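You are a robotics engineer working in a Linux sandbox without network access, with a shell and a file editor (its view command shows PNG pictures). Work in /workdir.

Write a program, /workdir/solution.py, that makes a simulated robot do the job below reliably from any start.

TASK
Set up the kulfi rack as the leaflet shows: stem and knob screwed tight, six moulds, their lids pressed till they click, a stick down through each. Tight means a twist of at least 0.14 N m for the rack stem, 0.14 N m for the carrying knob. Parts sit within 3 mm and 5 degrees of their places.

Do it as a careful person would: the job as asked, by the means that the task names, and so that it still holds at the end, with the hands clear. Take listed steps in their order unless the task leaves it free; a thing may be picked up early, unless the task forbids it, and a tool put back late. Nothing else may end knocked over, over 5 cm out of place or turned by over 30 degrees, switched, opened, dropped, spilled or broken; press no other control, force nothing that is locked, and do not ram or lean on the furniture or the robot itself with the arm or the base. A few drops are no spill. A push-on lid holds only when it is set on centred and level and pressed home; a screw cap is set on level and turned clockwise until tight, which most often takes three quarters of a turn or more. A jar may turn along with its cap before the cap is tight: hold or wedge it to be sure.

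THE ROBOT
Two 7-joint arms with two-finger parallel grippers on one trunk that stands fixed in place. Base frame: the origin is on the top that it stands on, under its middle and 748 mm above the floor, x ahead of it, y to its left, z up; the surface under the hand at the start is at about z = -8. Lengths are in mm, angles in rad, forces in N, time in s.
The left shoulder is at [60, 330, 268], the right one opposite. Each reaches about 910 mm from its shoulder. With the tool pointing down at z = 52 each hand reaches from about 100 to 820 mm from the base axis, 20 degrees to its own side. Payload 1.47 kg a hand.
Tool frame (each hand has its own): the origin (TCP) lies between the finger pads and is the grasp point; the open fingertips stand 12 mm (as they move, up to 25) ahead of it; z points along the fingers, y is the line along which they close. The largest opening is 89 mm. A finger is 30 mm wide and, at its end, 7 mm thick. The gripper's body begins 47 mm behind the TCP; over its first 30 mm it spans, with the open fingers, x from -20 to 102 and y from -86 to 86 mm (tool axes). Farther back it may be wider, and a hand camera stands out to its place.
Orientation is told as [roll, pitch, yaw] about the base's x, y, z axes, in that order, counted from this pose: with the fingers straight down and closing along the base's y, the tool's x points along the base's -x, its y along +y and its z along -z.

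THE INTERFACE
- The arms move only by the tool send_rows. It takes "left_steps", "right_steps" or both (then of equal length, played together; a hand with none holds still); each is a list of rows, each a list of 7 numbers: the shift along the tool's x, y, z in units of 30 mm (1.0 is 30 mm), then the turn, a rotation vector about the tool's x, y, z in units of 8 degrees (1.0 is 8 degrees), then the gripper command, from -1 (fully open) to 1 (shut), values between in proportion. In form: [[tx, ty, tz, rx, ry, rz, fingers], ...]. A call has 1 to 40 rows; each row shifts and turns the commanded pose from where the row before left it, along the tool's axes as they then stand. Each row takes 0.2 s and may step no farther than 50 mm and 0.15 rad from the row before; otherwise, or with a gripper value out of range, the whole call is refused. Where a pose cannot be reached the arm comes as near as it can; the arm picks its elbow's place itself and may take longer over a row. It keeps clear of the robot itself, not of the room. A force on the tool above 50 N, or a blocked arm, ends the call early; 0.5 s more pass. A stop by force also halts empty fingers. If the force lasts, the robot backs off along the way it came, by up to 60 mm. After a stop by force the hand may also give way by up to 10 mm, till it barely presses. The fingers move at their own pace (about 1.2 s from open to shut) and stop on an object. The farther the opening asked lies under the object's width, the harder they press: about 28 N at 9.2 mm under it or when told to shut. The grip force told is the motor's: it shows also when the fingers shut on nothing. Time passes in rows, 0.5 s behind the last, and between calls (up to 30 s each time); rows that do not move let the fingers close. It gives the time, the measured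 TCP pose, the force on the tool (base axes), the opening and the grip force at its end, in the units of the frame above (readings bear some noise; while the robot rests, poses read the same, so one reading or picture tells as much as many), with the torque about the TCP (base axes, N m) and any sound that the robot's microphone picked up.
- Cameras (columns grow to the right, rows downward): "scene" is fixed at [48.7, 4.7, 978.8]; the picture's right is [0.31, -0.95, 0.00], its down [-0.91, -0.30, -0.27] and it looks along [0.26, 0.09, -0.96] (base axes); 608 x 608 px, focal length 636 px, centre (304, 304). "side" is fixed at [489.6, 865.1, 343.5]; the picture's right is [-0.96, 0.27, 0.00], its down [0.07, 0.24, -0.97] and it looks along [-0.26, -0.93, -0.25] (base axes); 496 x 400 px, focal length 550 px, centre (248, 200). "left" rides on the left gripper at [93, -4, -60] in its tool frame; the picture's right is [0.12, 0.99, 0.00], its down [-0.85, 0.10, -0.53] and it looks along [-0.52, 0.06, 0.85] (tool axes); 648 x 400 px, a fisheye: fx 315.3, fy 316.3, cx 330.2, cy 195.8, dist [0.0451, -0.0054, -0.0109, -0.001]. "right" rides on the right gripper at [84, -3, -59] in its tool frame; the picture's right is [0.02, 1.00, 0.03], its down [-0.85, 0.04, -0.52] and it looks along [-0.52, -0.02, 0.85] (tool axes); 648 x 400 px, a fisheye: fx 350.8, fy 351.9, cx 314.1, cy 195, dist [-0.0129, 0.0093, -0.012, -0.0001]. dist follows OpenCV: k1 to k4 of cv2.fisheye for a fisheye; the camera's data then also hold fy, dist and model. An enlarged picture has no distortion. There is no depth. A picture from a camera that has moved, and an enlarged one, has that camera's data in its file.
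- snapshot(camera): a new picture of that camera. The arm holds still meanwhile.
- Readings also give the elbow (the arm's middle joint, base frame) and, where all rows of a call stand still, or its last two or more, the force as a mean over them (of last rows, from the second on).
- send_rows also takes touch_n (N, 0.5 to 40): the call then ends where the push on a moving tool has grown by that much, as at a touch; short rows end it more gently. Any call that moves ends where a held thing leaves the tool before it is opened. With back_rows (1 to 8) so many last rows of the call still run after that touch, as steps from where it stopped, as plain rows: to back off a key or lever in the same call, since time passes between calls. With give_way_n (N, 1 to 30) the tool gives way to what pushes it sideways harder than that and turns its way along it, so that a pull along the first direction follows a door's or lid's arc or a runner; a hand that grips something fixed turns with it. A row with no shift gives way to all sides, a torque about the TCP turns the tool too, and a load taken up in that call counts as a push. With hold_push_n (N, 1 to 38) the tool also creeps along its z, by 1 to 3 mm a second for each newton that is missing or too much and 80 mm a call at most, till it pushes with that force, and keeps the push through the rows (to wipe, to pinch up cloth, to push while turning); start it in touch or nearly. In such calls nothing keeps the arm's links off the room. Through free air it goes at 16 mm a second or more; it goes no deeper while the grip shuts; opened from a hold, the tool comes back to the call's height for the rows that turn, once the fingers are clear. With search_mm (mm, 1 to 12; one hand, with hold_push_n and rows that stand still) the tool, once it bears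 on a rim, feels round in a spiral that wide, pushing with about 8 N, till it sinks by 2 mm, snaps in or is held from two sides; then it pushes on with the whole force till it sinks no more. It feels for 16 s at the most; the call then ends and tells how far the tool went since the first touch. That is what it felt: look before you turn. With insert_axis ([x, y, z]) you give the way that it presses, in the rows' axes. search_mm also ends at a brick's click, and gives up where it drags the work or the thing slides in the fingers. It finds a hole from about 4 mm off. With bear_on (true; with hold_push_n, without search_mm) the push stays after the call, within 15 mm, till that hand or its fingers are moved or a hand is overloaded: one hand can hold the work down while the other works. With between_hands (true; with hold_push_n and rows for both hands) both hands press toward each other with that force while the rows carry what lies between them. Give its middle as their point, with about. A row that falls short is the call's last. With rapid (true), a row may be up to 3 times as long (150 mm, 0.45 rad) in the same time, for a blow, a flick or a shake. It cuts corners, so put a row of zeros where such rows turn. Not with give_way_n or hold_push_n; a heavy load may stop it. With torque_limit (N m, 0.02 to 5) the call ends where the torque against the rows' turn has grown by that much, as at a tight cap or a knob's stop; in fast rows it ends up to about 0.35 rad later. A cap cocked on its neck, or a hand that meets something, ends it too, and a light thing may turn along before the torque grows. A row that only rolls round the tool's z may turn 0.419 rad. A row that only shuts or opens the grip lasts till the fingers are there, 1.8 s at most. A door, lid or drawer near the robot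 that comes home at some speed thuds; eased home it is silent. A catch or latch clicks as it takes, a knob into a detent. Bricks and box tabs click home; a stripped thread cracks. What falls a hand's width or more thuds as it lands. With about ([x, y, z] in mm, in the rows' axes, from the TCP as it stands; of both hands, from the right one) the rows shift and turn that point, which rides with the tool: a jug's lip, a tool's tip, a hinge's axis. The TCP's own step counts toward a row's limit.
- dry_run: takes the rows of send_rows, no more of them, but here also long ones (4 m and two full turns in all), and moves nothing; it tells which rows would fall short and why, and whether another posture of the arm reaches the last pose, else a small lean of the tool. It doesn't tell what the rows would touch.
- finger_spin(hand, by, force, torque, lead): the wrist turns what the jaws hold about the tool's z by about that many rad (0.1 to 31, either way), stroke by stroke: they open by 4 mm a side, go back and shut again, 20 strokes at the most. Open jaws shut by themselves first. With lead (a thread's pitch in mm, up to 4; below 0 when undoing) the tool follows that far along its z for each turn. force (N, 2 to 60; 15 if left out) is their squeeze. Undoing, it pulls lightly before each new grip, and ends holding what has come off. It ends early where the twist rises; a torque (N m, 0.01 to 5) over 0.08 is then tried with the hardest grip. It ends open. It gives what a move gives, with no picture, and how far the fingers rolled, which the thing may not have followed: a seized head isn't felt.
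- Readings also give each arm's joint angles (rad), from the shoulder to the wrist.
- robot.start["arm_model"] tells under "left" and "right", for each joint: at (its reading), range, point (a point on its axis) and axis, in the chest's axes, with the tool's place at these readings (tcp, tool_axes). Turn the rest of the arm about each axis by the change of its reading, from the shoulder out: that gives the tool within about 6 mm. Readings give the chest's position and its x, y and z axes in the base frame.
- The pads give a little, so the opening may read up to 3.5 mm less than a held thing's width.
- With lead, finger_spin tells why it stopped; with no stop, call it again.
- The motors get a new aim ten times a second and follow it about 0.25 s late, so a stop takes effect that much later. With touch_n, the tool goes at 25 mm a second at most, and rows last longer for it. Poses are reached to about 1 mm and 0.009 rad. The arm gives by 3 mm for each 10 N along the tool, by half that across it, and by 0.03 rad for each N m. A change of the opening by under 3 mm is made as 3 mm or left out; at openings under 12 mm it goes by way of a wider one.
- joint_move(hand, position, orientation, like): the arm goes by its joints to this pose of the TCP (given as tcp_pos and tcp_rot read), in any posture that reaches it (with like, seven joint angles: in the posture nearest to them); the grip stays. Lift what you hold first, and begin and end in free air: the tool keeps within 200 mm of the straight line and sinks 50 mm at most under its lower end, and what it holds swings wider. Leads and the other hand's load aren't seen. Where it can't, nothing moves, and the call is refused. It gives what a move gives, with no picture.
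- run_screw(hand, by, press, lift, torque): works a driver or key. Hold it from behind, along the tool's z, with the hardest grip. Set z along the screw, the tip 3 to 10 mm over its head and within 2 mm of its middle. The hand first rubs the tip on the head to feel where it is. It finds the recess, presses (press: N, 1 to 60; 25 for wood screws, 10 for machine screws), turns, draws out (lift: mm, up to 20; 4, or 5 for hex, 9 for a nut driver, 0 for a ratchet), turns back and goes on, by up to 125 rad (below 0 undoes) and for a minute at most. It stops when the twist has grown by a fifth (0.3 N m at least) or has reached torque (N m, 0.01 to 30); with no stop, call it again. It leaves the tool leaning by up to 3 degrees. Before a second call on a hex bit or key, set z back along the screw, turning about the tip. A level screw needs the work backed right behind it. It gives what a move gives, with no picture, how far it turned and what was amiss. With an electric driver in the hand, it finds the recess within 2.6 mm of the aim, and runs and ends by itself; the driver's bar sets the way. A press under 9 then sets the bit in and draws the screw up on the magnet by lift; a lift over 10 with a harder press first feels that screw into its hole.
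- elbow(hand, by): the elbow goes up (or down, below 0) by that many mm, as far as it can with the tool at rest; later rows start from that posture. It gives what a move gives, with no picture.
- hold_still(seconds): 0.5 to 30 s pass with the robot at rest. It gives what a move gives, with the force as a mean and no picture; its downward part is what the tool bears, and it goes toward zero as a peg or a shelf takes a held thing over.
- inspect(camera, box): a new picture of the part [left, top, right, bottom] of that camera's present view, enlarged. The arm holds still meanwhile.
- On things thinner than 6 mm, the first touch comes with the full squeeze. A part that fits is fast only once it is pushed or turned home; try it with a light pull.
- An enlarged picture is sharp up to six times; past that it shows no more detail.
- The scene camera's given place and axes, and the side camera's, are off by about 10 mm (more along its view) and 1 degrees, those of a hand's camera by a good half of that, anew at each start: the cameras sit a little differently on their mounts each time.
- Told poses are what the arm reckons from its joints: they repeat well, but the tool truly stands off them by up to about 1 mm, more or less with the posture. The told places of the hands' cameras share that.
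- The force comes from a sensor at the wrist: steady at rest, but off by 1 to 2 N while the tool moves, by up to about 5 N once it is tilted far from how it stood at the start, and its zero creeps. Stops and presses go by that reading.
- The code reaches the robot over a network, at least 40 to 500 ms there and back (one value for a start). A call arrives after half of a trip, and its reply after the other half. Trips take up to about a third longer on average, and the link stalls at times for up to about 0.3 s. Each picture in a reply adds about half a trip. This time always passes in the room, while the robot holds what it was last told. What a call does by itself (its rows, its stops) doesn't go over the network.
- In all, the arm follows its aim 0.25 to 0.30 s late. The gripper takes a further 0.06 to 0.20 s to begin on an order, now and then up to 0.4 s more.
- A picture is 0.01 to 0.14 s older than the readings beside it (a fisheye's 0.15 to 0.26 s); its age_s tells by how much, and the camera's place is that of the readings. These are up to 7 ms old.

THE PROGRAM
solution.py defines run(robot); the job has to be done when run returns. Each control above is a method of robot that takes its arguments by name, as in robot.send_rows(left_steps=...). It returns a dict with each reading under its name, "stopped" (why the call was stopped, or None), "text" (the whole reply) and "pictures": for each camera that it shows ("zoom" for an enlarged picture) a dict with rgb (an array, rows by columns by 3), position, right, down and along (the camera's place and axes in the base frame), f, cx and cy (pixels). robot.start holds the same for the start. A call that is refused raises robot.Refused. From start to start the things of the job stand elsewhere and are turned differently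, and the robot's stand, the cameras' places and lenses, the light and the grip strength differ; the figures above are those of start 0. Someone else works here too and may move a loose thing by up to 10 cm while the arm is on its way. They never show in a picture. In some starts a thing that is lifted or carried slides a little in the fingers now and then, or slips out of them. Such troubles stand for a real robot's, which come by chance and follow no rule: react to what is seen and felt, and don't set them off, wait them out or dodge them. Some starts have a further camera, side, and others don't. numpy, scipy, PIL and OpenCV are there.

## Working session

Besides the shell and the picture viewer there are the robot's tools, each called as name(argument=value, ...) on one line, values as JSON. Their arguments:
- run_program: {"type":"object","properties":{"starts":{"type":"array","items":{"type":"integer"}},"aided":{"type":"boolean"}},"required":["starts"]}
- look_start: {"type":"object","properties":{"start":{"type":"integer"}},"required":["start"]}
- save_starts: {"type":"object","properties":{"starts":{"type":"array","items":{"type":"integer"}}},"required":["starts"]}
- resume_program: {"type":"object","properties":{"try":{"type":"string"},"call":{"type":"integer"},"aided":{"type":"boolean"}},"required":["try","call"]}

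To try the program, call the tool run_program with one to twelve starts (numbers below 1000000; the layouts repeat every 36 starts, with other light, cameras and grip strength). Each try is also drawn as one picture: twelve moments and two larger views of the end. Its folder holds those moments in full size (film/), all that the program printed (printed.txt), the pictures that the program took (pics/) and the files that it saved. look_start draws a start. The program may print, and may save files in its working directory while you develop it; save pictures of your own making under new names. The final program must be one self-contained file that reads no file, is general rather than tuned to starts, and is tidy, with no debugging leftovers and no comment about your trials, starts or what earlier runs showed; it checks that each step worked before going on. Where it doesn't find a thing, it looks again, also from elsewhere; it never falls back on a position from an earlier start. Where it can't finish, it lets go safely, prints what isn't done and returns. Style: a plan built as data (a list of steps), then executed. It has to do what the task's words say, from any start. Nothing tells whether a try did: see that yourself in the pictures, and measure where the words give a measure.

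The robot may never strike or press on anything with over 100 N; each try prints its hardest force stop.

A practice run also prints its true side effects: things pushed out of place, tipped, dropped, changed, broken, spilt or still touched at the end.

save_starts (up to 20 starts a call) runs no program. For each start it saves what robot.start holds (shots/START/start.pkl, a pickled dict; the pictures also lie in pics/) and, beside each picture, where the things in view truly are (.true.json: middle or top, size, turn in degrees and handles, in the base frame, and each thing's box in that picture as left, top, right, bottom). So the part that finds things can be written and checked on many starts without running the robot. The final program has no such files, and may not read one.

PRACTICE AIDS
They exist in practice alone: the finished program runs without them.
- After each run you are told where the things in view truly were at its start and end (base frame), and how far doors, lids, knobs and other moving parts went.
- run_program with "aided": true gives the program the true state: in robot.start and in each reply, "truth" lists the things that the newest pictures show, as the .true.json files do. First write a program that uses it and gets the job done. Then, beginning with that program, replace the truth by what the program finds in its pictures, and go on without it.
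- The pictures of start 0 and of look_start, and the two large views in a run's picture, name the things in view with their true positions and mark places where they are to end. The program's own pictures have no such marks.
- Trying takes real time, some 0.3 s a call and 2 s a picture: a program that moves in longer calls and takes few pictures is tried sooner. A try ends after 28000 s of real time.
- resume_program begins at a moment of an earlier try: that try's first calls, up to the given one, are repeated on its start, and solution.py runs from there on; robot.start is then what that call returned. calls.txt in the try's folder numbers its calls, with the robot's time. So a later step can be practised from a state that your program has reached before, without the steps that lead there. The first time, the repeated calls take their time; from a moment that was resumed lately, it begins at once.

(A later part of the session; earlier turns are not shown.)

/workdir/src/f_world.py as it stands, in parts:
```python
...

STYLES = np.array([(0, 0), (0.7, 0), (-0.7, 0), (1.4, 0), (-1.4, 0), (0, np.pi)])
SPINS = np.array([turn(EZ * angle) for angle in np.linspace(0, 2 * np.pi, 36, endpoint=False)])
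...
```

```bash
cd /workdir && cat src/g_find.py src/h_scout.py src/z_run.py w/build.sh w/devtail.py w/fake.py w/t.py w/dev.py w/log.sh
```

```text
# ---------------------------------------------------------------- finding things in pictures

def find_mat(view):
    """The green mat's pose and half sizes."""
    flat = view.from_above(np.array([350.0, 0, 0]), 700)
    red, green, blue = np.moveaxis(flat.smooth, 2, 0)
    mask = ((green > 1.2 * red) & (green > 1.1 * blue) & (green > 25)).astype(np.uint8)
    pixels = np.argwhere(cv2.morphologyEx(mask, cv2.MORPH_OPEN, np.ones((11, 11)))[::2, ::2])[:, ::-1] * 2
    if len(pixels) < 10000:
        raise Trouble("the mat wasn't found")
    middle, size, angle = cv2.minAreaRect(flat.at_height(pixels, 0)[:, :2].astype(np.float32))
    angle = (angle + 90 * (size[0] > size[1]) + 90) % 180 - 90
    return shift((*middle, 0)) @ turn(EZ * np.radians(angle)), np.sort(size) / 2


def candidates(view, outline, rests, centre, span, tile, least):
    """Where a model may rest within span of a centre: (score, pose) pairs, the best first.

    rests are the model's sized poses over the base frame's origin, all of about one height.
    """
    height = np.median(carry(rests[0], outline(carry(inverse(rests[0]), EZ * 500))[0])[:, 2])
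    flat = view.from_above(np.array([*centre[:2], height]), span + 100)
    edges = edge_field(flat.smooth, 1.0)
    count = int(np.ceil(2 * span / tile))
    reach = int(span / count) + 1
    found = []
    for offset in itertools.product(np.linspace(-span, span, 2 * count + 1)[1::2], repeat=2):
        poses = shift((*(centre[:2] + offset), 0)) @ np.array(rests)
        scores = np.array([slide_scores(edges, *trace(flat, inverse(flat.pose) @ pose,
                                                      *outline(carry(inverse(pose), view.eye))), reach)
                           for pose in poses])
        top = scores.max(0)
        for row, column in np.argwhere((top > least) & (top == cv2.dilate(top, np.ones((21, 21))))):
            found.append((top[row, column],
                          shift((column - reach, reach - row, 0)) @ poses[scores[:, row, column].argmax()]))
    return sorted(found, key=lambda pair: -pair[0])


def unsized(pose):
    """A sized pose split into a plain one and its scale."""
    scale = float(norm(pose[:3, 0]))
    return sized(pose, 1 / scale), scale


def about(axes, x):
    """The motion that a nudge makes when it is given in a frame's axes."""
    return axes @ nudge(x) @ inverse(axes)


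def hidden(points, eye, solids):
    """Which points have a solid between them and the eye."""
    probes = points + np.linspace(0.01, 0.8, 32)[:, None, None] * (eye - points)
    middles = probes.mean(1)
    spans = norm(probes - middles[:, None]).max(1)
    covered = np.zeros(len(points), bool)
    for solid in solids:
        covered |= (solid.distance(probes[solid.distance(middles) < spans]) < 0).any(0)
    return covered


def in_sight(view, outline, pose, solids=()):
    """An outline without the stretches that the fingers or some solids hide."""
    def seen(eye):
        points, tangents = outline(eye)
        free = ~hidden(carry(pose, points), view.eye, [*view.fingers, *solids])
        return points[free], tangents[free]

    return seen


def find_rack(view, centre, span):
    """The empty rack as one picture shows it, or None."""
    rests = [sized(turn(EZ * np.radians(angle)), scale)
             for angle in range(0, 60, 3) for scale in np.linspace(0.92, 1.08, 5)]
    found = candidates(view, Rack(np.eye(4), 1.0).outline, rests, centre, span, 2 * span, 0.2)
    return Rack(*unsized(found[0][1])) if found else None


def calibrate(rack, hands, views):
    """Fit the rack's pose and scale together with the mounts of the hands' cameras; gives the least share."""
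    for slide in (14, 4, 0):
        def local(x, view, k):
            return (inverse(view.told @ hands[k].correction @ nudge(x[7 + 6 * k:]))
                    @ sized(rack.pose @ nudge(x), rack.scale * (1 + x[6])))

        sights = [(view, in_sight(view, rack.outline, sized(rack.pose, rack.scale)), partial(local, view=view, k=k))
                  for k, hand in enumerate(hands) for view in views[hand]]
        x, shares = fit_edges(sights, [10, 10, 10, 0.05, 0.05, 0.05, 0.03] + [5, 5, 5, 0.015, 0.015, 0.015] * 2, slide)
        rack.pose, rack.scale = rack.pose @ nudge(x), rack.scale * (1 + x[6])
        for k, hand in enumerate(hands):
            hand.correction = hand.correction @ nudge(x[7 + 6 * k:])
    print(np.round(shares, 2), rack.pose[:3, 3], rotvec(rack.pose) * 57.3, rack.scale, [np.r_[h.correction[:3, 3], rotvec(h.correction) * 57.3] for h in hands])  # DEV
    return min(shares)


# ---------------------------------------------------------------- looking round

# Distance, slant and bearing (from the first look's) of the looks at the rack that calibrate a hand's camera.
CALIBRATION_LOOKS = ((330, 0.15, 0.0), (200, 0.65, 1.4), (320, 0.6, 2.8), (210, 0.4, 4.2))
SURVEY = ((300, 0), (510, 0), (510, -210), (510, -420), (300, -420), (300, -210), (90, -210), (90, -420),
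          (300, 420), (510, 420), (510, 210), (300, 210), (90, 0), (90, 210), (90, 420))


class Scout:
    """Keeps the world up to date by looking."""

    def __init__(self, link, pilot):
        self.link, self.pilot, self.world, self.hands = link, pilot, pilot.world, pilot.hands

    def face(self, hands, target, distance, slants, bearing=None):
        """Bring the camera of one of the hands to face a target; gives that hand, or None if none can."""
        station = self.pilot.go(lambda: best(self.pilot.lookout(hand, target, distance, slants, bearing)
                                             for hand in hands))
        if station is None:
            return None
        station.hand.settle()
        return station.hand

    def measure_rack(self):
        world = self.world
        scene = View(self.link.snapshot("scene"))
        world.mat, world.mat_half = find_mat(scene)
        rough = find_rack(scene, carry(world.mat, (-90, 0, 0)), 220)
        target = carry(rough.pose, EZ * 35)
        views = {hand: [] for hand in self.hands}
        rack = None
        for hand in self.hands:
            for distance, slant, bearing in CALIBRATION_LOOKS:
                self.face([hand], target, distance, (slant, 0.55, 0.3), hand.arm.side * (bearing - 1.4))
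                views[hand].append(hand.look(target[None], 105 if rack else 150))
                rack = rack or find_rack(views[hand][0], target, 70)
                target = carry(rack.pose, EZ * 35)
        calibrate(rack, self.hands, views)
        world.rack = rack
        world.mat = shift(rack.pose[:3, 3] - rough.pose[:3, 3]) @ world.mat

    def survey(self):
        for x, y in SURVEY:
            target = np.array([x, y, 20.0])
            hand = self.face(self.hands, target, 330, (0.1, 0.4, 0.7))
            print("survey", x, y, hand and hand.name)  # DEV
            if hand:
                hand.look()


def run(robot):
    link = Link(robot)
    hands = [Hand(link, name) for name in HANDS]
    world = World(*find_mat(View(robot.start["pictures"]["scene"])))
    pilot = Pilot(hands, world)
    for hand in hands:
        pilot.choose_parking(hand)
    scout = Scout(link, pilot)
    scout.measure_rack()
    scout.survey()
    dev_state(world, hands, "end")  # DEV
#!/bin/bash
# build.sh dev|final [extra tail files]
cd /workdir
if [ "$1" = final ]; then cat src/*.py | grep -v '# DEV$' > solution.py; else shift; cat src/*.py w/devtail.py "$@" > solution.py; fi
python -m py_compile solution.py && wc -l solution.py


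# ================= DEV ONLY
import pickle, time, traceback
np.set_printoptions(suppress=True, precision=2, linewidth=220)
class Recorder:
    def __init__(s, robot):
        s.robot, s.start, s.Refused, s.log = robot, robot.start, robot.Refused, []
        s.t0 = time.time()
    def __getattr__(s, name):
        def call(**k):
            t = time.time()
            try: o = getattr(s.robot, name)(**k)
            except s.Refused as e:
                s.log.append((name, k, str(e))); print('  #%d REFUSED' % len(s.log), name, e); raise
            e = dict(o); e['pictures'] = {c: {a: b for a, b in p.items() if a != 'rgb'} for c, p in o['pictures'].items()}; e['real'] = time.time() - t
            s.log.append((name, k, e))
            extra = [l for l in o['text'].split('\n') if not l.startswith(('left_', 'right_', 'chest', 'clock')) and 'joints allow' not in l and 'as was asked' not in l and 'stops so far' not in l and 'mean' not in l]
            if extra and name not in ('snapshot', 'inspect'): print('  #%d t=%s' % (len(s.log), o.get('clock')), name, extra)
            return o
        return call
def dev_state(world, hands, tag):
    P = lambda p: p and (p.kind, p.pose)
    st = dict(mat=world.mat, half=world.mat_half, rack=world.rack and (world.rack.pose, world.rack.scale, list(world.rack.fitted)), loose=[P(p) for p in world.loose], blocks=[P(p) for p in world.blocks],
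              hands=[dict(correction=h.correction, parked=h.parked, mount=h.mount, opening=h.opening, held=P(h.held)) for h in hands], call=len(REC.log), tag=tag)
    STATES.append(st)
    print('== state', len(STATES) - 1, tag, 'call', len(REC.log), 'sim', hands[0].link.readings['clock'], 'real %.0f cpu %.0f' % (time.time() - REC.t0, time.process_time()))
STATES = []
_run = run
def run(robot):
    global REC
    REC = Recorder(robot)
    try: _run(REC)
    except Exception: print(traceback.format_exc())
    finally:
        pickle.dump((REC.log, STATES), open('log.pkl', 'wb'))
        print('\n' * 2000)
from dev import *
import time
class Fake:
    """kinematic stand-in"""
    class Refused(Exception): pass
    def __init__(s,i):
        s.start=start(i); s.r={k:v for k,v in s.start.items() if k not in('pictures','arm_model')}; s.arms={h:Arm(s.start,h) for h in HANDS}; s.calls=[]; s.t=0
    def put(s,h,q):
        T=s.arms[h].tool(q); s.r[h+'_joint angles']=list(q); s.r[h+'_tcp_pos']=T[:3,3]; s.r[h+'_tcp_rot']=Rotation.from_matrix(T[:3,:3]@TOOL_ZERO).as_euler('xyz')
    def out(s): s.r['clock']=s.t; return dict(s.r,stopped=None,text='',pictures={})
    def joint_move(s,hand,position,orientation,like):
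        d=np.abs(np.array(like)-s.r[hand+'_joint angles']).max(); s.t+=0.9+d/1.2; s.calls.append(('jm',hand,round(d,1))); s.put(hand,np.array(like)); return s.out()
    def hold_still(s,seconds): s.t+=seconds; return s.out()
    def send_rows(s,**k):
        for h in HANDS:
            if h+'_steps' in k:
                q=np.array(s.r[h+'_joint angles']); T=s.arms[h].tool(q)
                for row in k[h+'_steps']:
                    T=T@nudge(np.array(row[:6])*np.repeat([30,np.radians(8)],3)); q=s.arms[h].solve(T[None],q[None],5)[0][0]; s.t+=0.2
                    if s.arms[h].leeway(q)<0: print('LIMIT',h,q)
                s.put(h,q); s.r[h+'_width']=(1-row[6])*44.5; s.t+=0.6; s.calls.append(('rows',h,len(k[h+'_steps'])))
        return s.out()
from fake import *
for i in map(int,sys.argv[1:]):
    t=time.time(); r=Fake(i); link=Link(r); hands=[Hand(link,n) for n in HANDS]; world=World(*find_mat(View(r.start['pictures']['scene']))); pilot=Pilot(hands,world); sc=Scout(link,pilot)
    out=[]
    try:
        g0=[pilot.gaps(h,h.joints[None])[0].round() for h in hands]
        for h in hands: pilot.choose_parking(h)
        out.append(('park',g0,[pilot.gaps(h,h.joints[None])[0].round() for h in hands],len(r.calls)))
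        target=np.array([t for t in truth(i) if t['name']=='mould rack'][0]['centre'])
        for hand in hands:
            for distance, slant, bearing in CALIBRATION_LOOKS:
                h=sc.face([hand], target, distance, (slant, 0.55, 0.3), hand.arm.side * (bearing - 1.4))
                e=(hand.pose@hand.camera)[:3,3]-target; out.append(h and '%.1f/%.1f'%(np.arctan2(e[1],e[0]),angle_between(e,EZ)))
        out.append('t=%d'%r.t)
        for x,y in SURVEY:
            target=np.array([x,y,20.]); h=sc.face(hands, target, 330, (0.1, 0.4, 0.7)); out.append(h and h.name[0]+'%.1f'%angle_between((h.pose@h.camera)[:3,3]-target,EZ))
    except Trouble as e: out+=[e,pilot.working.name,pilot.working.joints,pilot.shunned,pilot.working.parked,pilot.gaps(pilot.working,np.array([pilot.working.joints]+pilot.shunned))]
    print(i,*out,'calls',len(r.calls),'sim %d cpu %d'%(r.t,time.time()-t))
import glob,pickle,sys
from mont import mont
from truth import truth,start
exec(compile(''.join(open(f).read() for f in sorted(glob.glob('/workdir/src/*.py'))),'/workdir/w/_all.py','exec'))
open('/workdir/w/_all.py','w').write(''.join(open(f).read() for f in sorted(glob.glob('/workdir/src/*.py'))))
np.set_printoptions(suppress=True,precision=2,linewidth=170)
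def canvas(v,g=1): return (255*(v.rgb[...,::-1]/255)**g).astype(np.uint8).copy()
def dots(im,px,c=(0,0,255),r=0):
    for p in np.clip(np.atleast_2d(px),-99,9999): cv2.circle(im,(int(round(p[0])),int(round(p[1]))),r,c,-1 if r<3 else 1)
    return im
import json
def loadpic(f):
    p=json.load(open(f[:-4]+'.json')); p['rgb']=cv2.imread(f)[...,::-1].copy(); return p
#!/bin/bash
grep -v '^$' /workdir/runs/$1*/printed.txt | sed -e "s/'size': \[[^]]*\], //g" -e "s/'name': //g" | cut -c1-${2:-200}; tail -1 /workdir/runs/$1*/calls.txt
```

```bash
cd /workdir && cat w/mont.py w/truth.py; ls runs; ls runs/014*; cat shots/0/pics/*scene*.true.json | head -c 5000; cat w/e4.py w/e5.py w/base.py
```

```text
import sys,cv2,numpy as np
def mont(files,out,cols=3,h=600,label=True):
    ims=[]
    for f in files:
        im=cv2.imread(f) if isinstance(f,str) else f
        s=min(h/im.shape[0],h*1.62/im.shape[1]) if im.shape[1]>1.1*im.shape[0] else h/im.shape[0]
        im=cv2.resize(im,None,fx=s,fy=s,interpolation=cv2.INTER_AREA if s<1 else cv2.INTER_CUBIC)
        if label and isinstance(f,str): cv2.putText(im,f.split('/')[-1][:-4],(5,18),0,0.55,(0,255,255),2)
        ims.append(im)
    W=max(i.shape[1] for i in ims);H=max(i.shape[0] for i in ims)
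    ims=[cv2.copyMakeBorder(i,0,H-i.shape[0],0,W-i.shape[1],0) for i in ims]
    while len(ims)%cols: ims.append(np.zeros_like(ims[0]))
    cv2.imwrite(out,np.vstack([np.hstack(ims[i:i+cols]) for i in range(0,len(ims),cols)]))
if __name__=='__main__':
    mont(sys.argv[3:],'/workdir/w/v.png',int(sys.argv[1]),int(sys.argv[2]))
import json,pickle
def truth(i):
    T={}
    for c in ['scene','left','right','side']:
        try:
            for t in json.load(open(f'/workdir/shots/{i}/pics/000_{c}.true.json'))['things']:
                T[(t['name'],tuple(t['centre']))]=t
        except FileNotFoundError: pass
    return list(T.values())
def start(i): return pickle.load(open(f'/workdir/shots/{i}/start.pkl','rb'))
003_start0
004_start12
005_start12
006_start30
007_start30
008_start0
009_start0
010_start0
011_start0
012_start0
013_start0
014_start0
calls.txt
film
film.png
pics
printed.txt
solution.py
{"time_s": 0.0, "things": [{"name": "mould rack", "centre": [256.0, 92.0, 30.0], "size": [174.0, 174.0, 62.0], "yaw": -109.0, "tilt": 0, "foot_top_z": [-1.0, 61.0], "box": [233, 271, 345, 386]}, {"name": "kulfi mould", "centre": [273.0, 395.0, 38.0], "size": [44.0, 44.0, 77.0], "yaw": 24.0, "tilt": 0, "foot_top_z": [-1.0, 77.0], "box": [83, 232, 122, 272]}, {"name": "bamboo stick", "centre": [440.0, 28.0, 66.0], "size": [5.0, 5.0, 126.0], "yaw": 77.0, "tilt": 2, "foot_top_z": [3.0, 129.0], "box": [364, 203, 372, 233]}, {"name": "kulfi mould", "centre": [265.0, 333.0, 38.0], "size": [44.0, 44.0, 77.0], "yaw": -154.0, "tilt": 0, "foot_top_z": [-1.0, 77.0], "box": [120, 250, 157, 289]}, {"name": "bamboo stick", "centre": [449.0, 71.0, 66.0], "size": [5.0, 5.0, 126.0], "yaw": 82.0, "tilt": 2, "foot_top_z": [3.0, 129.0], "box": [340, 188, 345, 220]}, {"name": "kulfi mould", "centre": [244.0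, 213.0, 38.0], "size": [44.0, 44.0, 77.0], "yaw": -78.0, "tilt": 0, "foot_top_z": [-1.0, 77.0], "box": [191, 287, 223, 324]}, {"name": "bamboo stick", "centre": [459.0, 115.0, 66.0], "size": [5.0, 5.0, 126.0], "yaw": 77.0, "tilt": 2, "foot_top_z": [3.0, 129.0], "box": [315, 174, 318, 207]}, {"name": "kulfi mould", "centre": [219.0, 406.0, 38.0], "size": [44.0, 44.0, 77.0], "yaw": 56.0, "tilt": 0, "foot_top_z": [-1.0, 77.0], "box": [62, 263, 103, 301]}, {"name": "bamboo stick", "centre": [469.0, 158.0, 66.0], "size": [5.0, 5.0, 126.0], "yaw": 77.0, "tilt": 2, "foot_top_z": [3.0, 129.0], "box": [289, 159, 295, 193]}, {"name": "kulfi mould", "centre": [400.0, 150.0, 38.0], "size": [44.0, 44.0, 77.0], "yaw": -122.0, "tilt": 0, "foot_top_z": [-1.0, 77.0], "box": [268, 205, 297, 246]}, {"name": "bamboo stick", "centre": [478.0, 197.0, 66.0], "size": [5.0, 5.0, 126.0], "yaw": 93.0, "tilt": 2, "foot_top_z": [3.0, 129.0], "box": [268, 147, 272, 180]}, {"name": "kulfi mould", "centre": [331.0, 284.0, 38.0], "size": [44.0, 44.0, 77.0], "yaw": 139.0, "tilt": 0, "foot_top_z": [-1.0, 77.0], "box": [168, 220, 201, 260]}, {"name": "bamboo stick", "centre": [489.0, 245.0, 66.0], "size": [5.0, 5.0, 126.0], "yaw": 57.0, "tilt": 2, "foot_top_z": [3.0, 129.0], "box": [236, 131, 248, 168]}, {"name": "rack stem", "centre": [429.0, -53.0, 57.0], "size": [25.0, 25.0, 108.0], "yaw": -110.0, "tilt": 0, "foot_top_z": [3.0, 111.0], "box": [406, 227, 429, 259]}, {"name": "carrying knob", "centre": [315.0, -137.0, 15.0], "size": [35.0, 35.0, 32.0], "yaw": -131.0, "tilt": 0, "foot_top_z": [-1.0, 31.0], "box": [433, 325, 458, 349]}, {"name": "mould lid", "centre": [74.0, 94.0, 0.0], "size": [45.0, 45.0, 16.0], "yaw": 167.0, "tilt": 0, "foot_top_z": [-8.0, 8.0], "box": [233, 428, 264, 460]}]}def tip(w):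 return np.sqrt(55.0 ** 2 - (w / 2 - 9) ** 2) - 30
def run(robot):
    b=B(robot)
    K={h:Kin(robot.start,h) for h in('left','right')}
    def go(h,p,R): return jm(b,h,p,R,planar(K[h],h,p,R))
    def tr(*names,cam='side'):
        T=b.call('snapshot',camera=cam)['truth']
        for t in T:
            if t['name'] in names and np.hypot(t['centre'][0]-257,t['centre'][1]-90)<90: print('    ',t)
        return T
    def roll(h,a,step,g,pre=0,**k):
        n=int(np.ceil(abs(a)/step))
        o=b.call('send_rows',**{h+'_steps':([[0,0,pre/30,0,0,0,g]] if pre else [])+[[0,0,0,0,0,a/n/np.radians(8),g]]*n},**k); b.show(h,o,'roll %.2f'%a); return o
    h='right'; s=174/180; z0=-1
    for i in range(3):
        q7=b.last[h+'_joint angles'][6]
        o=roll(h,2.3-q7,0.41,1,pre=1.5,torque_limit=0.07)
        tr('mould rack','rack stem','carrying knob')
        if o['stopped']: break
        b.grip(h,44)
        roll(h,-5.1,0.41,b.g[h],pre=-0.7)
        b.grip(h,0)
    for i in range(3):
        o=roll(h,0.4,0.04,1,hold_push_n=12,torque_limit=max(0.03,0.27-b.last[h+'_ft_torque'][2]))
        T=tr('mould rack','rack stem','carrying knob')
    b.grip(h,55); b.move(h,b.pose(h)[0]+[0,0,60]); go(h,[380,-250,280],tool(2))
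    T=tr('mould rack','rack stem','carrying knob'); rack=[t for t in T if t['name']=='mould rack'][0]
    a=np.radians(rack['yaw']+180); c=np.array(rack['centre'][:2])+64*s*np.array([np.cos(a),np.sin(a)]); print('seat',c)
    def at(xy,z,R,reach): return np.array([*xy,z])-R[:,2]*reach
    # mould
    h='left'; b.grip(h,62); lean=-0.26
    R=tool(1.5,lean); print('lean z',R[:,2]); r=tip(44)-12; xy=(331,284)
    go(h,at(xy,z0+75*s+70,R,r),R); b.move(h,at(xy,z0+75*s+15,R,r),R); b.move(h,at(xy,z0+75*s,R,r),R,touch_n=6); b.grip(h,0); b.call('snapshot',camera=h)
    b.move(h,at(xy,z0+75*s+110,R,r),R)
    R=tool(a,lean); b.move(h,at(c,z0+75*s+110,R,r),R); b.move(h,at(c,z0+(75+43)*s+10,R,r),R); b.call('snapshot',camera=h)
    b.move(h,at(c,z0+80*s-3,R,r),R,touch_n=4,step=5); print('above seat',b.pose(h)[0]-at(c,z0+80*s,R,r))
    b.grip(h,54); b.move(h,b.pose(h)[0]-R[:,2]*60); b.call('snapshot',camera=h); tr('mould rack','kulfi mould')
    b.move(h,b.pose(h)[0]+[0,50,120]); go(h,[380,330,280],tool(2))
    T=tr(cam='scene'); T=b.call('snapshot',camera='right')['truth']; print([t for t in T if 'lid' in t['name']])
    print('\n'*2000)
def tip(w): return np.sqrt(55.0 ** 2 - (w / 2 - 9) ** 2) - 30
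def run(robot):
    b=B(robot)
    K={h:Kin(robot.start,h) for h in('left','right')}
    def go(h,p,R): return jm(b,h,p,R,planar(K[h],h,p,R))
    def tr(*names,cam='side'):
        T=b.call('snapshot',camera=cam)['truth']
        for t in T:
            if t['name'] in names and np.hypot(t['centre'][0]-257,t['centre'][1]-90)<90: print('    ',t)
        return T
    def roll(h,a,step,g,pre=0,**k):
        n=int(np.ceil(abs(a)/step))
        o=b.call('send_rows',**{h+'_steps':([[0,0,pre/30,0,0,0,g]] if pre else [])+[[0,0,0,0,0,a/n/np.radians(8),g]]*n},**k); b.show(h,o,'roll %.2f'%a); return o
    h='left'; s=174/180; z0=-1; c=np.array([276.6,156.5]); a=np.radians(76)
    def at(xy,z,R,reach): return np.array([*xy,z])-R[:,2]*reach
    b.grip(h,60); lean=-0.19; R=tool(0.5,lean); r=tip(45)-4.5; xy=(74,94); g=-8.3+12*s
    go(h,at(xy,g+130,R,r),R); b.move(h,at(xy,g+20,R,r),R); b.move(h,at(xy,g,R,r),R,touch_n=6); b.grip(h,0); b.call('snapshot',camera=h)
    b.move(h,at(xy,g+130,R,r),R)
    R=tool(a,lean); G=z0+90*s; b.move(h,at(c+(-90,30),G+40,R,r),R); b.move(h,at(c,G+40,R,r),R); b.move(h,at(c,G+12,R,r),R);  b.move(h,at(c,G+11,R,r),R); b.call('snapshot',camera=h)
    b.move(h,at(c,G-3,R,r),R,touch_n=3,step=2); print('above seat',b.pose(h)[0]-at(c,G,R,r)); tr('mould lid'); zoom(b,'side',[*c,80],45)
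    for f in (6,10,14,18,24,30):
        o=b.call('send_rows',left_steps=[[0,0,0,0,0,0,1]]*3,hold_push_n=f,insert_axis=[float(x) for x in -R[2]]); b.show(h,o,'push %d'%f); print('above seat',b.pose(h)[0]-at(c,G,R,r))
        if 'click' in o['text']: print({k:v for k,v in o.items() if not k.startswith(('left','right','chest','text','truth'))}); break
    tr('mould lid'); zoom(b,'side',[*c,80],45)
    b.grip(h,54); b.move(h,b.pose(h)[0]-R[:,2]*70); b.call('snapshot',camera=h); tr('mould rack','kulfi mould','mould lid')
    b.move(h,b.pose(h)[0]+[0,50,100]); b.grip(h,24)
    T=tr(); st=[t for t in T if t['name']=='bamboo stick' and t['centre'][1]>230][0]; xy=st['centre'][:2]
    lean=-0.1; R=tool(np.pi-0.22-0.4,lean); r=tip(5)-11; g=3+119*s
    go(h,at(xy,g+80,R,r),R); b.call('snapshot',camera=h); b.move(h,at(xy,g+25,R,r),R); b.move(h,at(xy,g,R,r),R,touch_n=4); b.grip(h,0); b.call('snapshot',camera=h)
    b.move(h,at(xy,g+130,R,r),R); print([t for t in tr() if t['name']=='bamboo stick' and t['centre'][2]>100])
    R=tool(a,lean); G=z0+(8+119)*s
    b.move(h,at(c,g+130,R,r),R); b.move(h,at(c,G+87*s+5,R,r),R); b.move(h,at(c,G+87*s+4,R,r),R); tr('bamboo stick','mould lid'); zoom(b,h,[*c,100],50); zoom(b,'side',[*c,100],45)
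    b.move(h,at(c,G-3,R,r),R,touch_n=3,step=5); print('above seat',b.pose(h)[0]-at(c,G,R,r)); tr('bamboo stick','mould lid')
    if b.pose(h)[0][2]<at(c,G+50,R,r)[2]:
        b.grip(h,16); b.move(h,b.pose(h)[0]+[0,0,60]); tr('bamboo stick','mould lid','kulfi mould','mould rack');  zoom(b,'side',[*c,100],100)
    print('\n'*2000)
import numpy as np, time, pickle, os, json
from scipy.spatial.transform import Rotation as Rot
R0=np.diag([-1.,1,-1])
def Rm(rpy): return Rot.from_euler('xyz',rpy).as_matrix()@R0
def down(yaw): return Rm([0,0,yaw])
class B:
    def __init__(s,robot):
        s.dt=0; s.r=robot; s.last=robot.start; s.g={h:1-2*min(89,robot.start[h+'_width'])/89 if robot.start[h+'_finger_force']<3 else 1. for h in('left','right')}
    def call(s,name,**k):
        t=time.time(); o=getattr(s.r,name)(**k)
        if 'left_tcp_pos' in o: s.last=o
        s.dt=time.time()-t
        return o
    def pose(s,h): return np.array(s.last[h+'_tcp_pos'],float),Rm(s.last[h+'_tcp_rot'])
    def rows(s,h,p,R,step=40,g=None):
        p0,Ra=s.pose(h)
        if R is None: R=Ra
        if g is not None: s.g[h]=g
        p=np.array(p,float); rv=Rot.from_matrix(Ra.T@R).as_rotvec()
        n=int(max(1,np.ceil(np.linalg.norm(p-p0)/step),np.ceil(np.linalg.norm(rv)/0.14)))
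        out=[];Rc=Ra
        for i in range(n):
            out.append([*(Rc.T@(p-p0)/n/30),*(rv/n/np.radians(8)),s.g[h]]); Rc=Rc@Rot.from_rotvec(rv/n).as_matrix()
        return [[float(x) for x in r] for r in out]
    def move(s,h,p,R=None,step=40,g=None,quiet=False,**k):
        rows=s.rows(h,p,R,step,g)
        for i in range(0,len(rows),40):
            o=s.call('send_rows',**{h+'_steps':rows[i:i+40]},**k)
            if o['stopped']: break
        if not quiet: s.show(h,o,'move '+str(np.round(p,1)))
        return o
    def grip(s,h,w):
        s.g[h]=1-2*w/89
        o=s.call('send_rows',**{h+'_steps':[[0,0,0,0,0,0,s.g[h]]]}); s.show(h,o,'grip %s'%w); return o
    def show(s,h,o,tag=''):
        extra=[l for l in o['text'].split('\n') if not l.startswith(('left_','right_','chest','clock')) and 'joints allow' not in l and l!=o['stopped']]
        print(tag,h,'t',o['clock'],o[h+'_tcp_pos'],o[h+'_tcp_rot'],'F',o[h+'_ft_force'],'T',o[h+'_ft_torque'],'w',o[h+'_width'],o[h+'_finger_force'],o['stopped'],extra,'%.1fs'%s.dt)
def rpy(R): return [float(x) for x in Rot.from_matrix(R@R0).as_euler('xyz')]
def aim(b,h,campos,target,up):
    """tool pose whose camera stands at campos and looks at target"""
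    pic=b.r.start['pictures'][h]; p0=np.array(b.r.start[h+'_tcp_pos']);Rt=Rm(b.r.start[h+'_tcp_rot'])
    C=Rt.T@np.array([pic['right'],pic['down'],pic['along']]).T; c=Rt.T@(pic['position']-p0)
    z=np.array(target,float)-campos; z/=np.linalg.norm(z); x=np.cross(z,up); x/=np.linalg.norm(x)
    R=np.array([x,np.cross(z,x),z]).T@C.T; R=Rot.from_matrix(R).as_matrix()
    return campos-R@c,R
def jm(b,h,p,R,like=None):
    try:
        k={} if like is None else dict(like=[float(x) for x in like])
        o=b.call('joint_move',hand=h,position=[float(x) for x in p],orientation=rpy(R),**k); b.show(h,o,'jm'); print('   q',o[h+'_joint angles']); return True
    except b.r.Refused as e: print('refused',h,p,e); return False
def zoom(b,cam,P,half):
    pic=b.call('snapshot',camera=cam)['pictures'][cam]; uv=proj(pic,np.array(P,float)); r=half*pic['f']/np.linalg.norm(np.array(P)-pic['position'])
    H,W=pic['rgb'].shape[:2]
    try: return b.call('inspect',camera=cam,box=[int(max(0,uv[0]-r)),int(max(0,uv[1]-r)),int(min(W,uv[0]+r)),int(min(H,uv[1]+r))])['pictures']['zoom']
    except b.r.Refused as e: print('refused',e)
def planar(K,h,p,R):
    sg=1 if h=='right' else -1; best=None
    az=np.arctan2(p[1]-K.pt[0][1],p[0]-K.pt[0][0])*sg
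    for q7 in (-2.2,0,2.2):
        q=K.ik([az,0,0,2,0,1.2,q7],np.array(p,float),R,60); q=(q+np.pi)%(2*np.pi)-np.pi
        c=abs(q[2])+abs(q[4])+10*(abs(q[6])>3)+np.linalg.norm(K.fk(q)[0]-p)
        if best is None or c<best[0]: best=(c,q)
    return best[1]
def tool(yaw,pitch=0,roll=0): return Rot.from_euler('z',yaw).as_matrix()@np.diag([1.,-1,-1])@Rot.from_euler('YX',[pitch,roll]).as_matrix()
```

View /workdir/start0/pics/000_scene.png

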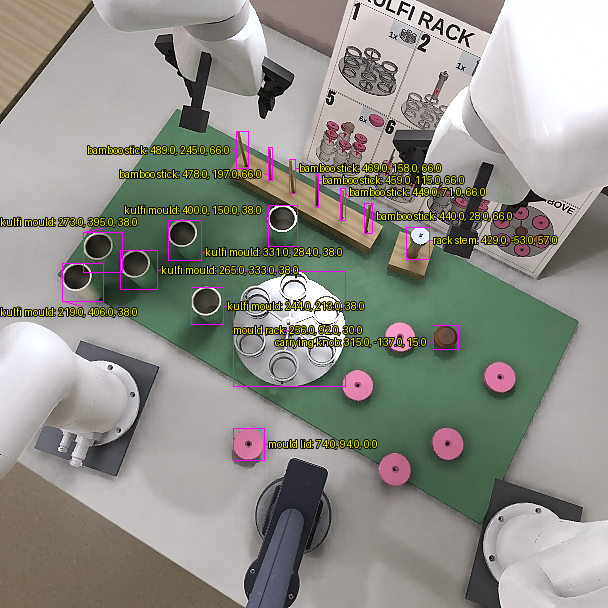

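```bash
cd /workdir && sed -i 's/, (-1.4, 0), (0, np.pi)\])/, (-1.4, 0)])/' src/f_world.py && cd w && time python t.py 0 24 26 27 33 4 7 11 15 18 32
```

```text
0 ('park', [np.float64(60.0), np.float64(42.0)], [np.float64(60.0), np.float64(60.0)], 4) 1.4/0.1 -0.0/0.6 -1.4/0.6 -2.8/0.4 -1.2/0.2 0.0/0.6 1.4/0.6 2.8/0.4 t=35 r0.1 r0.1 r0.1 r0.1 r0.1 r0.1 r0.7 r0.7 l0.1 l0.1 l0.1 l0.1 l0.1 l0.1 l0.1 calls 32 sim 77 cpu 7
24 ('park', [np.float64(60.0), np.float64(-29.0)], [np.float64(60.0), np.float64(58.0)], 6) 1.4/0.2 0.0/0.7 -1.4/0.6 -2.8/0.4 -1.2/0.1 -0.0/0.6 1.4/0.6 2.8/0.4 t=37 r0.1 r0.1 r0.1 r0.1 r0.1 r0.1 r0.7 r0.7 r0.1 l0.1 l0.1 l0.1 l0.1 l0.1 l0.1 calls 44 sim 95 cpu 10
26 ('park', [np.float64(60.0), np.float64(-41.0)], [np.float64(60.0), np.float64(60.0)], 3) 1.4/0.2 0.0/0.7 -1.4/0.6 -2.8/0.4 -1.2/0.2 -0.0/0.6 1.4/0.6 2.8/0.4 t=34 r0.1 r0.1 r0.1 r0.1 r0.1 r0.1 r0.7 r0.7 l0.1 l0.1 l0.1 l0.1 l0.1 l0.1 l0.1 calls 34 sim 80 cpu 8
27 ('park', [np.float64(60.0), np.float64(51.0)], [np.float64(60.0), np.float64(48.0)], 4) 1.4/0.1 -0.0/0.6 -1.4/0.6 -2.8/0.4 -1.0/0.2 -0.0/0.6 1.0/0.6 3.0/0.4 t=37 r0.1 r0.1 r0.1 r0.1 r0.1 r0.1 r0.7 r0.7 l0.1 l0.1 l0.1 l0.1 l0.1 l0.1 l0.1 calls 33 sim 76 cpu 8
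33 ('park', [np.float64(60.0), np.float64(16.0)], [np.float64(60.0), np.float64(60.0)], 4) 1.4/0.1 0.0/0.6 -1.4/0.6 -2.8/0.4 -1.2/0.1 0.0/0.6 1.4/0.6 2.8/0.4 t=35 r0.1 r0.1 r0.1 r0.1 r0.1 r0.1 r0.7 r0.7 l0.1 l0.1 l0.1 l0.1 l0.1 l0.1 l0.1 calls 37 sim 84 cpu 8
4 ('park', [np.float64(60.0), np.float64(60.0)], [np.float64(60.0), np.float64(60.0)], 2) 1.2/0.1 -0.0/0.7 -1.4/0.6 -2.8/0.4 -1.4/0.1 -0.0/0.7 1.4/0.6 2.8/0.4 t=30 r0.1 r0.1 r0.1 r0.1 r0.1 r0.1 r0.1 r0.1 l0.1 l0.1 l0.1 l0.1 l0.1 l0.1 l0.1 calls 33 sim 74 cpu 7
7 ('park', [np.float64(60.0), np.float64(60.0)], [np.float64(60.0), np.float64(52.0)], 2) 1.9/0.1 -0.0/0.7 -0.7/0.6 -2.8/0.4 -1.4/0.2 0.0/0.6 1.4/0.6 2.8/0.4 t=29 r0.1 r0.1 r0.1 r0.1 r0.1 r0.1 r0.1 r0.1 l0.1 l0.1 l0.1 l0.1 l0.1 l0.1 l0.1 calls 31 sim 68 cpu 6
11 ('park', [np.float64(60.0), np.float64(-15.0)], [np.float64(60.0), np.float64(60.0)], 4) 1.2/0.1 0.0/0.6 -1.4/0.6 -2.8/0.4 -1.4/0.1 0.0/0.6 1.4/0.6 2.8/0.4 t=35 r0.1 r0.1 r0.1 r0.1 r0.1 r0.1 r0.1 r0.1 l0.1 l0.1 l0.1 l0.1 l0.1 l0.1 l0.1 calls 35 sim 81 cpu 7
15 ('park', [np.float64(60.0), np.float64(23.0)], [np.float64(60.0), np.float64(60.0)], 3) 1.4/0.1 0.0/0.6 -1.4/0.6 -2.8/0.4 -1.2/0.1 0.0/0.6 1.4/0.6 2.8/0.4 t=34 r0.1 r0.1 r0.1 r0.1 r0.1 r0.1 r0.7 r0.7 l0.1 l0.1 l0.1 l0.1 l0.1 l0.1 l0.1 calls 29 sim 72 cpu 5
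18 ('park', [np.float64(60.0), np.float64(60.0)], [np.float64(60.0), np.float64(60.0)], 2) 1.2/0.1 0.0/0.7 -1.4/0.6 -2.8/0.4 -1.9/0.2 0.0/0.7 1.0/0.6 2.8/0.4 t=31 r0.1 r0.1 r0.1 r0.1 r0.1 r0.1 r0.1 r0.1 l0.1 l0.1 l0.1 l0.1 l0.1 l0.1 l0.1 calls 35 sim 79 cpu 5
32 ('park', [np.float64(60.0), np.float64(-28.0)], [np.float64(60.0), np.float64(59.0)], 3) 1.4/0.1 0.0/0.6 -1.4/0.6 -2.8/0.4 -1.2/0.1 -0.0/0.6 1.4/0.6 2.8/0.4 t=33 r0.1 r0.1 r0.1 r0.1 r0.1 r0.1 r0.1 r0.1 l0.1 l0.1 l0.1 l0.1 l0.1 l0.1 l0.1 calls 34 sim 79 cpu 5
real	1m22.860s
user	1m13.662s
sys	0m9.177s
```

```bash
cd /workdir && w/build.sh dev
```

```text
1110 solution.py
```

run_program(starts=[0,26,7,18], aided=true)

```text
start 0: the program ran to its end; ended at 123 s after 81 calls; force stops 0; side effects: none; picture: runs/016_start0/film.png
truly, at the start (base frame, mm): mould rack middle [256.0, 92.0, 30.0], turned -109.0 degrees; kulfi mould middle [273.0, 395.0, 38.0], turned 24.0 degrees; bamboo stick middle [440.0, 28.0, 66.0], turned 77.0 degrees; kulfi mould middle [265.0, 333.0, 38.0], turned -154.0 degrees; bamboo stick middle [449.0, 71.0, 66.0], turned 82.0 degrees; kulfi mould middle [244.0, 213.0, 38.0], turned -78.0 degrees; bamboo stick middle [459.0, 115.0, 66.0], turned 77.0 degrees; kulfi mould middle [219.0, 406.0, 38.0], turned 56.0 degrees; bamboo stick middle [469.0, 158.0, 66.0], turned 77.0 degrees; kulfi mould middle [400.0, 150.0, 38.0], turned -122.0 degrees; bamboo stick middle [478.0, 197.0, 66.0], turned 93.0 degrees; kulfi mould middle [331.0, 284.0, 38.0], turned 139.0 degrees; bamboo stick middle [489.0, 245.0, 66.0], turned 57.0 degrees; rack stem middle [429.0, -53.0, 57.0], turned -110.0 degrees; carrying knob middle [315.0, -137.0, 15.0], turned -131.0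 degrees; mould lid middle [74.0, 94.0, 0.0], turned 167.0 degrees
truly, at the end (base frame, mm): mould rack middle [256.0, 92.0, 30.0], turned -109.0 degrees; kulfi mould middle [273.0, 395.0, 38.0], turned 24.0 degrees; bamboo stick middle [440.0, 28.0, 66.0], turned 77.0 degrees; kulfi mould middle [265.0, 333.0, 38.0], turned -154.0 degrees; bamboo stick middle [449.0, 71.0, 66.0], turned 82.0 degrees; kulfi mould middle [244.0, 213.0, 38.0], turned -78.0 degrees; bamboo stick middle [459.0, 115.0, 66.0], turned 77.0 degrees; kulfi mould middle [219.0, 406.0, 38.0], turned 56.0 degrees; bamboo stick middle [469.0, 158.0, 66.0], turned 77.0 degrees; kulfi mould middle [400.0, 150.0, 38.0], turned -122.0 degrees; bamboo stick middle [478.0, 197.0, 66.0], turned 93.0 degrees; kulfi mould middle [331.0, 284.0, 38.0], turned 139.0 degrees; bamboo stick middle [489.0, 245.0, 66.0], turned 57.0 degrees; rack stem middle [429.0, -53.0, 57.0], turned -110.0 degrees; carrying knob middle [315.0, -137.0, 15.0], turned -131.0 degrees; mould lid middle [74.0, 94.0, 0.0], turned 167.0 degrees
2.24] [ 0.1   0.07 11.22] 0.966173891971993 [array([-1.19, -3.6 ,  0.38,  0.54,  0.5 , -0.55]), array([-2.82,  2.21,  4.15,  0.75, -0.08,  0.58])]
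survey 300 0 right
survey 510 0 right
survey 510 -210 right
survey 510 -420 right
survey 300 -420 right
survey 300 -210 right
survey 90 -210 right
survey 90 -420 right
survey 300 420 left
survey 510 420 left
survey 510 210 left
survey 300 210 left
survey 90 0 left
survey 90 210 left
survey 90 420 left
== state 0 end call 81 sim 123.3 real 137 cpu 18

start 26: the program ran to its end; ended at 128 s after 83 calls; force stops 0; side effects: none; picture: runs/016_start26/film.png
truly, at the start (base frame, mm): mould rack middle [323.0, 48.0, 29.0], turned -94.0 degrees; kulfi mould middle [118.0, 92.0, 29.0], turned 43.0 degrees; bamboo stick middle [550.0, 244.0, 64.0], turned -97.0 degrees; kulfi mould middle [220.0, 359.0, 9.0], turned -92.0 degrees; bamboo stick middle [540.0, 202.0, 64.0], turned -97.0 degrees; kulfi mould middle [347.0, 262.0, 37.0], turned -39.0 degrees; bamboo stick middle [535.0, 159.0, 64.0], turned -97.0 degrees; kulfi mould middle [211.0, 299.0, 10.0], turned -101.0 degrees; bamboo stick middle [530.0, 116.0, 64.0], turned -97.0 degrees; kulfi mould middle [421.0, 213.0, 37.0], turned 134.0 degrees; bamboo stick middle [524.0, 73.0, 64.0], turned -97.0 degrees; kulfi mould middle [470.0, 344.0, 37.0], turned -165.0 degrees; bamboo stick middle [519.0, 30.0, 64.0], turned -97.0 degrees; rack stem middle [491.0, -95.0, 55.0], turned 55.0 degrees; carrying knob middle [430.0, 111.0, 15.0], turned 89.0 degrees; mould lid middle [189.0, 164.0, -1.0], turned 14.0 degrees
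truly, at the end (base frame, mm): mould rack middle [323.0, 48.0, 29.0], turned -94.0 degrees; kulfi mould middle [118.0, 92.0, 29.0], turned 43.0 degrees; bamboo stick middle [550.0, 244.0, 64.0], turned -97.0 degrees; kulfi mould middle [220.0, 359.0, 9.0], turned -92.0 degrees; bamboo stick middle [540.0, 202.0, 64.0], turned -97.0 degrees; kulfi mould middle [347.0, 262.0, 37.0], turned -39.0 degrees; bamboo stick middle [535.0, 159.0, 64.0], turned -97.0 degrees; kulfi mould middle [211.0, 299.0, 10.0], turned -101.0 degrees; bamboo stick middle [530.0, 116.0, 64.0], turned -97.0 degrees; kulfi mould middle [421.0, 213.0, 37.0], turned 134.0 degrees; bamboo stick middle [524.0, 73.0, 64.0], turned -97.0 degrees; kulfi mould middle [470.0, 344.0, 37.0], turned -165.0 degrees; bamboo stick middle [519.0, 30.0, 64.0], turned -97.0 degrees; rack stem middle [491.0, -95.0, 55.0], turned 55.0 degrees; carrying knob middle [430.0, 111.0, 15.0], turned 89.0 degrees; mould lid middle [189.0, 164.0, -1.0], turned 14.0 degrees
94] [-0.01  0.02 26.12] 0.9405642272846172 [array([ 0.53, -0.55,  1.47,  0.05,  0.81, -0.1 ]), array([-0.32, -4.64,  1.64,  0.01,  0.25,  0.15])]
survey 300 0 right
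survey 510 0 right
survey 510 -210 right
survey 510 -420 right
survey 300 -420 right
survey 300 -210 right
survey 90 -210 right
survey 90 -420 right
survey 300 420 right
survey 510 420 left
survey 510 210 left
survey 300 210 left
survey 90 0 left
survey 90 210 left
survey 90 420 left
== state 0 end call 83 sim 128.3 real 136 cpu 17

start 7: the program ran to its end; ended at 120 s after 78 calls; force stops 0; side effects: none; picture: runs/016_start7/film.png
truly, at the start (base frame, mm): mould rack middle [247.0, -113.0, 36.0], turned 53.0 degrees; kulfi mould middle [207.0, 61.0, 44.0], turned 106.0 degrees; bamboo stick middle [484.0, -58.0, 72.0], turned 102.0 degrees; kulfi mould middle [155.0, 199.0, 44.0], turned -159.0 degrees; bamboo stick middle [475.0, -14.0, 72.0], turned 102.0 degrees; kulfi mould middle [209.0, 181.0, 44.0], turned 6.0 degrees; bamboo stick middle [461.0, 29.0, 72.0], turned 108.0 degrees; kulfi mould middle [97.0, 64.0, 17.0], turned 117.0 degrees; bamboo stick middle [456.0, 73.0, 72.0], turned 102.0 degrees; kulfi mould middle [381.0, 64.0, 44.0], turned -171.0 degrees; bamboo stick middle [443.0, 115.0, 72.0], turned 101.0 degrees; kulfi mould middle [269.0, 167.0, 44.0], turned -35.0 degrees; bamboo stick middle [438.0, 161.0, 72.0], turned 102.0 degrees; rack stem middle [511.0, -184.0, 63.0], turned 139.0 degrees; carrying knob middle [437.0, -125.0, 21.0], turned -64.0 degrees; mould lid middle [254.0, -419.0, 11.0], turned 16.0 degrees
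truly, at the end (base frame, mm): mould rack middle [247.0, -113.0, 36.0], turned 53.0 degrees; kulfi mould middle [207.0, 61.0, 44.0], turned 106.0 degrees; bamboo stick middle [484.0, -58.0, 72.0], turned 102.0 degrees; kulfi mould middle [155.0, 199.0, 44.0], turned -159.0 degrees; bamboo stick middle [475.0, -14.0, 72.0], turned 102.0 degrees; kulfi mould middle [209.0, 181.0, 44.0], turned 6.0 degrees; bamboo stick middle [461.0, 29.0, 72.0], turned 108.0 degrees; kulfi mould middle [97.0, 64.0, 17.0], turned 117.0 degrees; bamboo stick middle [456.0, 73.0, 72.0], turned 102.0 degrees; kulfi mould middle [381.0, 64.0, 44.0], turned -171.0 degrees; bamboo stick middle [443.0, 115.0, 72.0], turned 101.0 degrees; kulfi mould middle [269.0, 167.0, 44.0], turned -35.0 degrees; bamboo stick middle [438.0, 161.0, 72.0], turned 102.0 degrees; rack stem middle [511.0, -184.0, 63.0], turned 139.0 degrees; carrying knob middle [437.0, -125.0, 21.0], turned -64.0 degrees; mould lid middle [254.0, -419.0, 11.0], turned 16.0 degrees
.15] [-0.09  0.07 52.71] 0.9606016934237555 [array([-2.41,  1.82,  1.55, -0.41, -0.23,  0.38]), array([-3.12, -2.08,  3.14,  0.68,  0.49,  0.12])]
survey 300 0 right
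survey 510 0 right
survey 510 -210 right
survey 510 -420 right
survey 300 -420 right
survey 300 -210 right
survey 90 -210 right
survey 90 -420 right
survey 300 420 left
survey 510 420 left
survey 510 210 left
survey 300 210 left
survey 90 0 left
survey 90 210 left
survey 90 420 left
== state 0 end call 78 sim 119.5 real 131 cpu 17

start 18: the program ran to its end; ended at 123 s after 81 calls; force stops 0; side effects: none; picture: runs/016_start18/film.png
truly, at the start (base frame, mm): mould rack middle [204.0, 94.0, 28.0], turned 81.0 degrees; kulfi mould middle [314.0, 346.0, 37.0], turned 36.0 degrees; bamboo stick middle [512.0, 61.0, 66.0], turned 83.0 degrees; kulfi mould middle [224.0, 460.0, 29.0], turned 112.0 degrees; bamboo stick middle [518.0, 106.0, 66.0], turned 83.0 degrees; kulfi mould middle [207.0, 346.0, 29.0], turned -39.0 degrees; bamboo stick middle [524.0, 151.0, 66.0], turned 83.0 degrees; kulfi mould middle [186.0, 220.0, 9.0], turned 88.0 degrees; bamboo stick middle [529.0, 196.0, 66.0], turned 83.0 degrees; kulfi mould middle [462.0, 170.0, 37.0], turned -121.0 degrees; bamboo stick middle [535.0, 241.0, 66.0], turned 83.0 degrees; kulfi mould middle [377.0, 391.0, 37.0], turned 130.0 degrees; bamboo stick middle [541.0, 286.0, 66.0], turned 83.0 degrees; rack stem middle [517.0, -46.0, 57.0], turned 38.0 degrees; carrying knob middle [517.0, -115.0, 14.0], turned 176.0 degrees; mould lid middle [234.0, -120.0, 6.0], turned 166.0 degrees
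truly, at the end (base frame, mm): mould rack middle [204.0, 94.0, 28.0], turned 81.0 degrees; kulfi mould middle [314.0, 346.0, 37.0], turned 36.0 degrees; bamboo stick middle [512.0, 61.0, 66.0], turned 83.0 degrees; kulfi mould middle [224.0, 460.0, 29.0], turned 112.0 degrees; bamboo stick middle [518.0, 106.0, 66.0], turned 83.0 degrees; kulfi mould middle [207.0, 346.0, 29.0], turned -39.0 degrees; bamboo stick middle [524.0, 151.0, 66.0], turned 83.0 degrees; kulfi mould middle [186.0, 220.0, 9.0], turned 88.0 degrees; bamboo stick middle [529.0, 196.0, 66.0], turned 83.0 degrees; kulfi mould middle [462.0, 170.0, 37.0], turned -121.0 degrees; bamboo stick middle [535.0, 241.0, 66.0], turned 83.0 degrees; kulfi mould middle [377.0, 391.0, 37.0], turned 130.0 degrees; bamboo stick middle [541.0, 286.0, 66.0], turned 83.0 degrees; rack stem middle [517.0, -46.0, 57.0], turned 38.0 degrees; carrying knob middle [517.0, -115.0, 14.0], turned 176.0 degrees; mould lid middle [234.0, -120.0, 6.0], turned 166.0 degrees
74] [-0.92 -4.25 20.65] 0.9862168137642562 [array([ 1.55, -2.47, -3.34, -0.04,  0.2 , -0.51]), array([ 0.6 , -5.  ,  4.  , -0.31,  0.83, -0.04])]
survey 300 0 right
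survey 510 0 right
survey 510 -210 right
survey 510 -420 right
survey 300 -420 right
survey 300 -210 right
survey 90 -210 right
survey 90 -420 right
survey 300 420 right
survey 510 420 left
survey 510 210 left
survey 300 210 left
survey 90 0 left
survey 90 210 left
survey 90 420 left
== state 0 end call 81 sim 122.7 real 130 cpu 15
```

```bash
cd /workdir && for s in 0 26 7 18; do grep -v '^$' runs/016_start$s/printed.txt | grep -v '^survey' | cut -c1-260; done; ls runs/016_start0/pics | head -80 | tr '\n' ' '
```

```text
[0.78 0.82 0.85 0.85 0.33 0.28 0.27 0.33] [255.54  92.16  -2.24] [ 0.1   0.07 11.22] 0.966173891971993 [array([-1.19, -3.6 ,  0.38,  0.54,  0.5 , -0.55]), array([-2.82,  2.21,  4.15,  0.75, -0.08,  0.58])]
== state 0 end call 81 sim 123.3 real 137 cpu 18
[0.73 0.77 0.87 0.85 0.83 0.79 0.79 0.86] [323.06  48.17  -0.94] [-0.01  0.02 26.12] 0.9405642272846172 [array([ 0.53, -0.55,  1.47,  0.05,  0.81, -0.1 ]), array([-0.32, -4.64,  1.64,  0.01,  0.25,  0.15])]
== state 0 end call 83 sim 128.3 real 136 cpu 17
[0.74 0.47 0.87 0.81 0.81 0.73 0.69 0.78] [ 247.58 -113.29    7.15] [-0.09  0.07 52.71] 0.9606016934237555 [array([-2.41,  1.82,  1.55, -0.41, -0.23,  0.38]), array([-3.12, -2.08,  3.14,  0.68,  0.49,  0.12])]
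== state 0 end call 78 sim 119.5 real 131 cpu 17
[0.75 0.73 0.84 0.81 0.76 0.57 0.73 0.85] [207.19  93.69  -3.74] [-0.92 -4.25 20.65] 0.9862168137642562 [array([ 1.55, -2.47, -3.34, -0.04,  0.2 , -0.51]), array([ 0.6 , -5.  ,  4.  , -0.31,  0.83, -0.04])]
== state 0 end call 81 sim 122.7 real 130 cpu 15
000_left.json 000_left.png 000_right.json 000_right.png 000_scene.json 000_scene.png 000_side.json 000_side.png 006_scene.json 006_scene.png 010_zoom.json 010_zoom.png 014_zoom.json 014_zoom.png 017_zoom.json 017_zoom.png 021_zoom.json 021_zoom.png 026_zoom.json 026_zoom.png 030_zoom.json 030_zoom.png 033_zoom.json 033_zoom.png 037_zoom.json 037_zoom.png 041_right.json 041_right.png 044_right.json 044_right.png 048_right.json 048_right.png 052_right.json 052_right.png 060_right.json 060_right.png 063_right.json 063_right.png 067_right.json 067_right.png 070_right.json 070_right.png 075_left.json 075_left.png 079_left.json 079_left.png 082_left.json 082_left.png 086_left.json 086_left.png 089_left.json 089_left.png 094_left.json 094_left.png 098_left.json 098_left.png 
```

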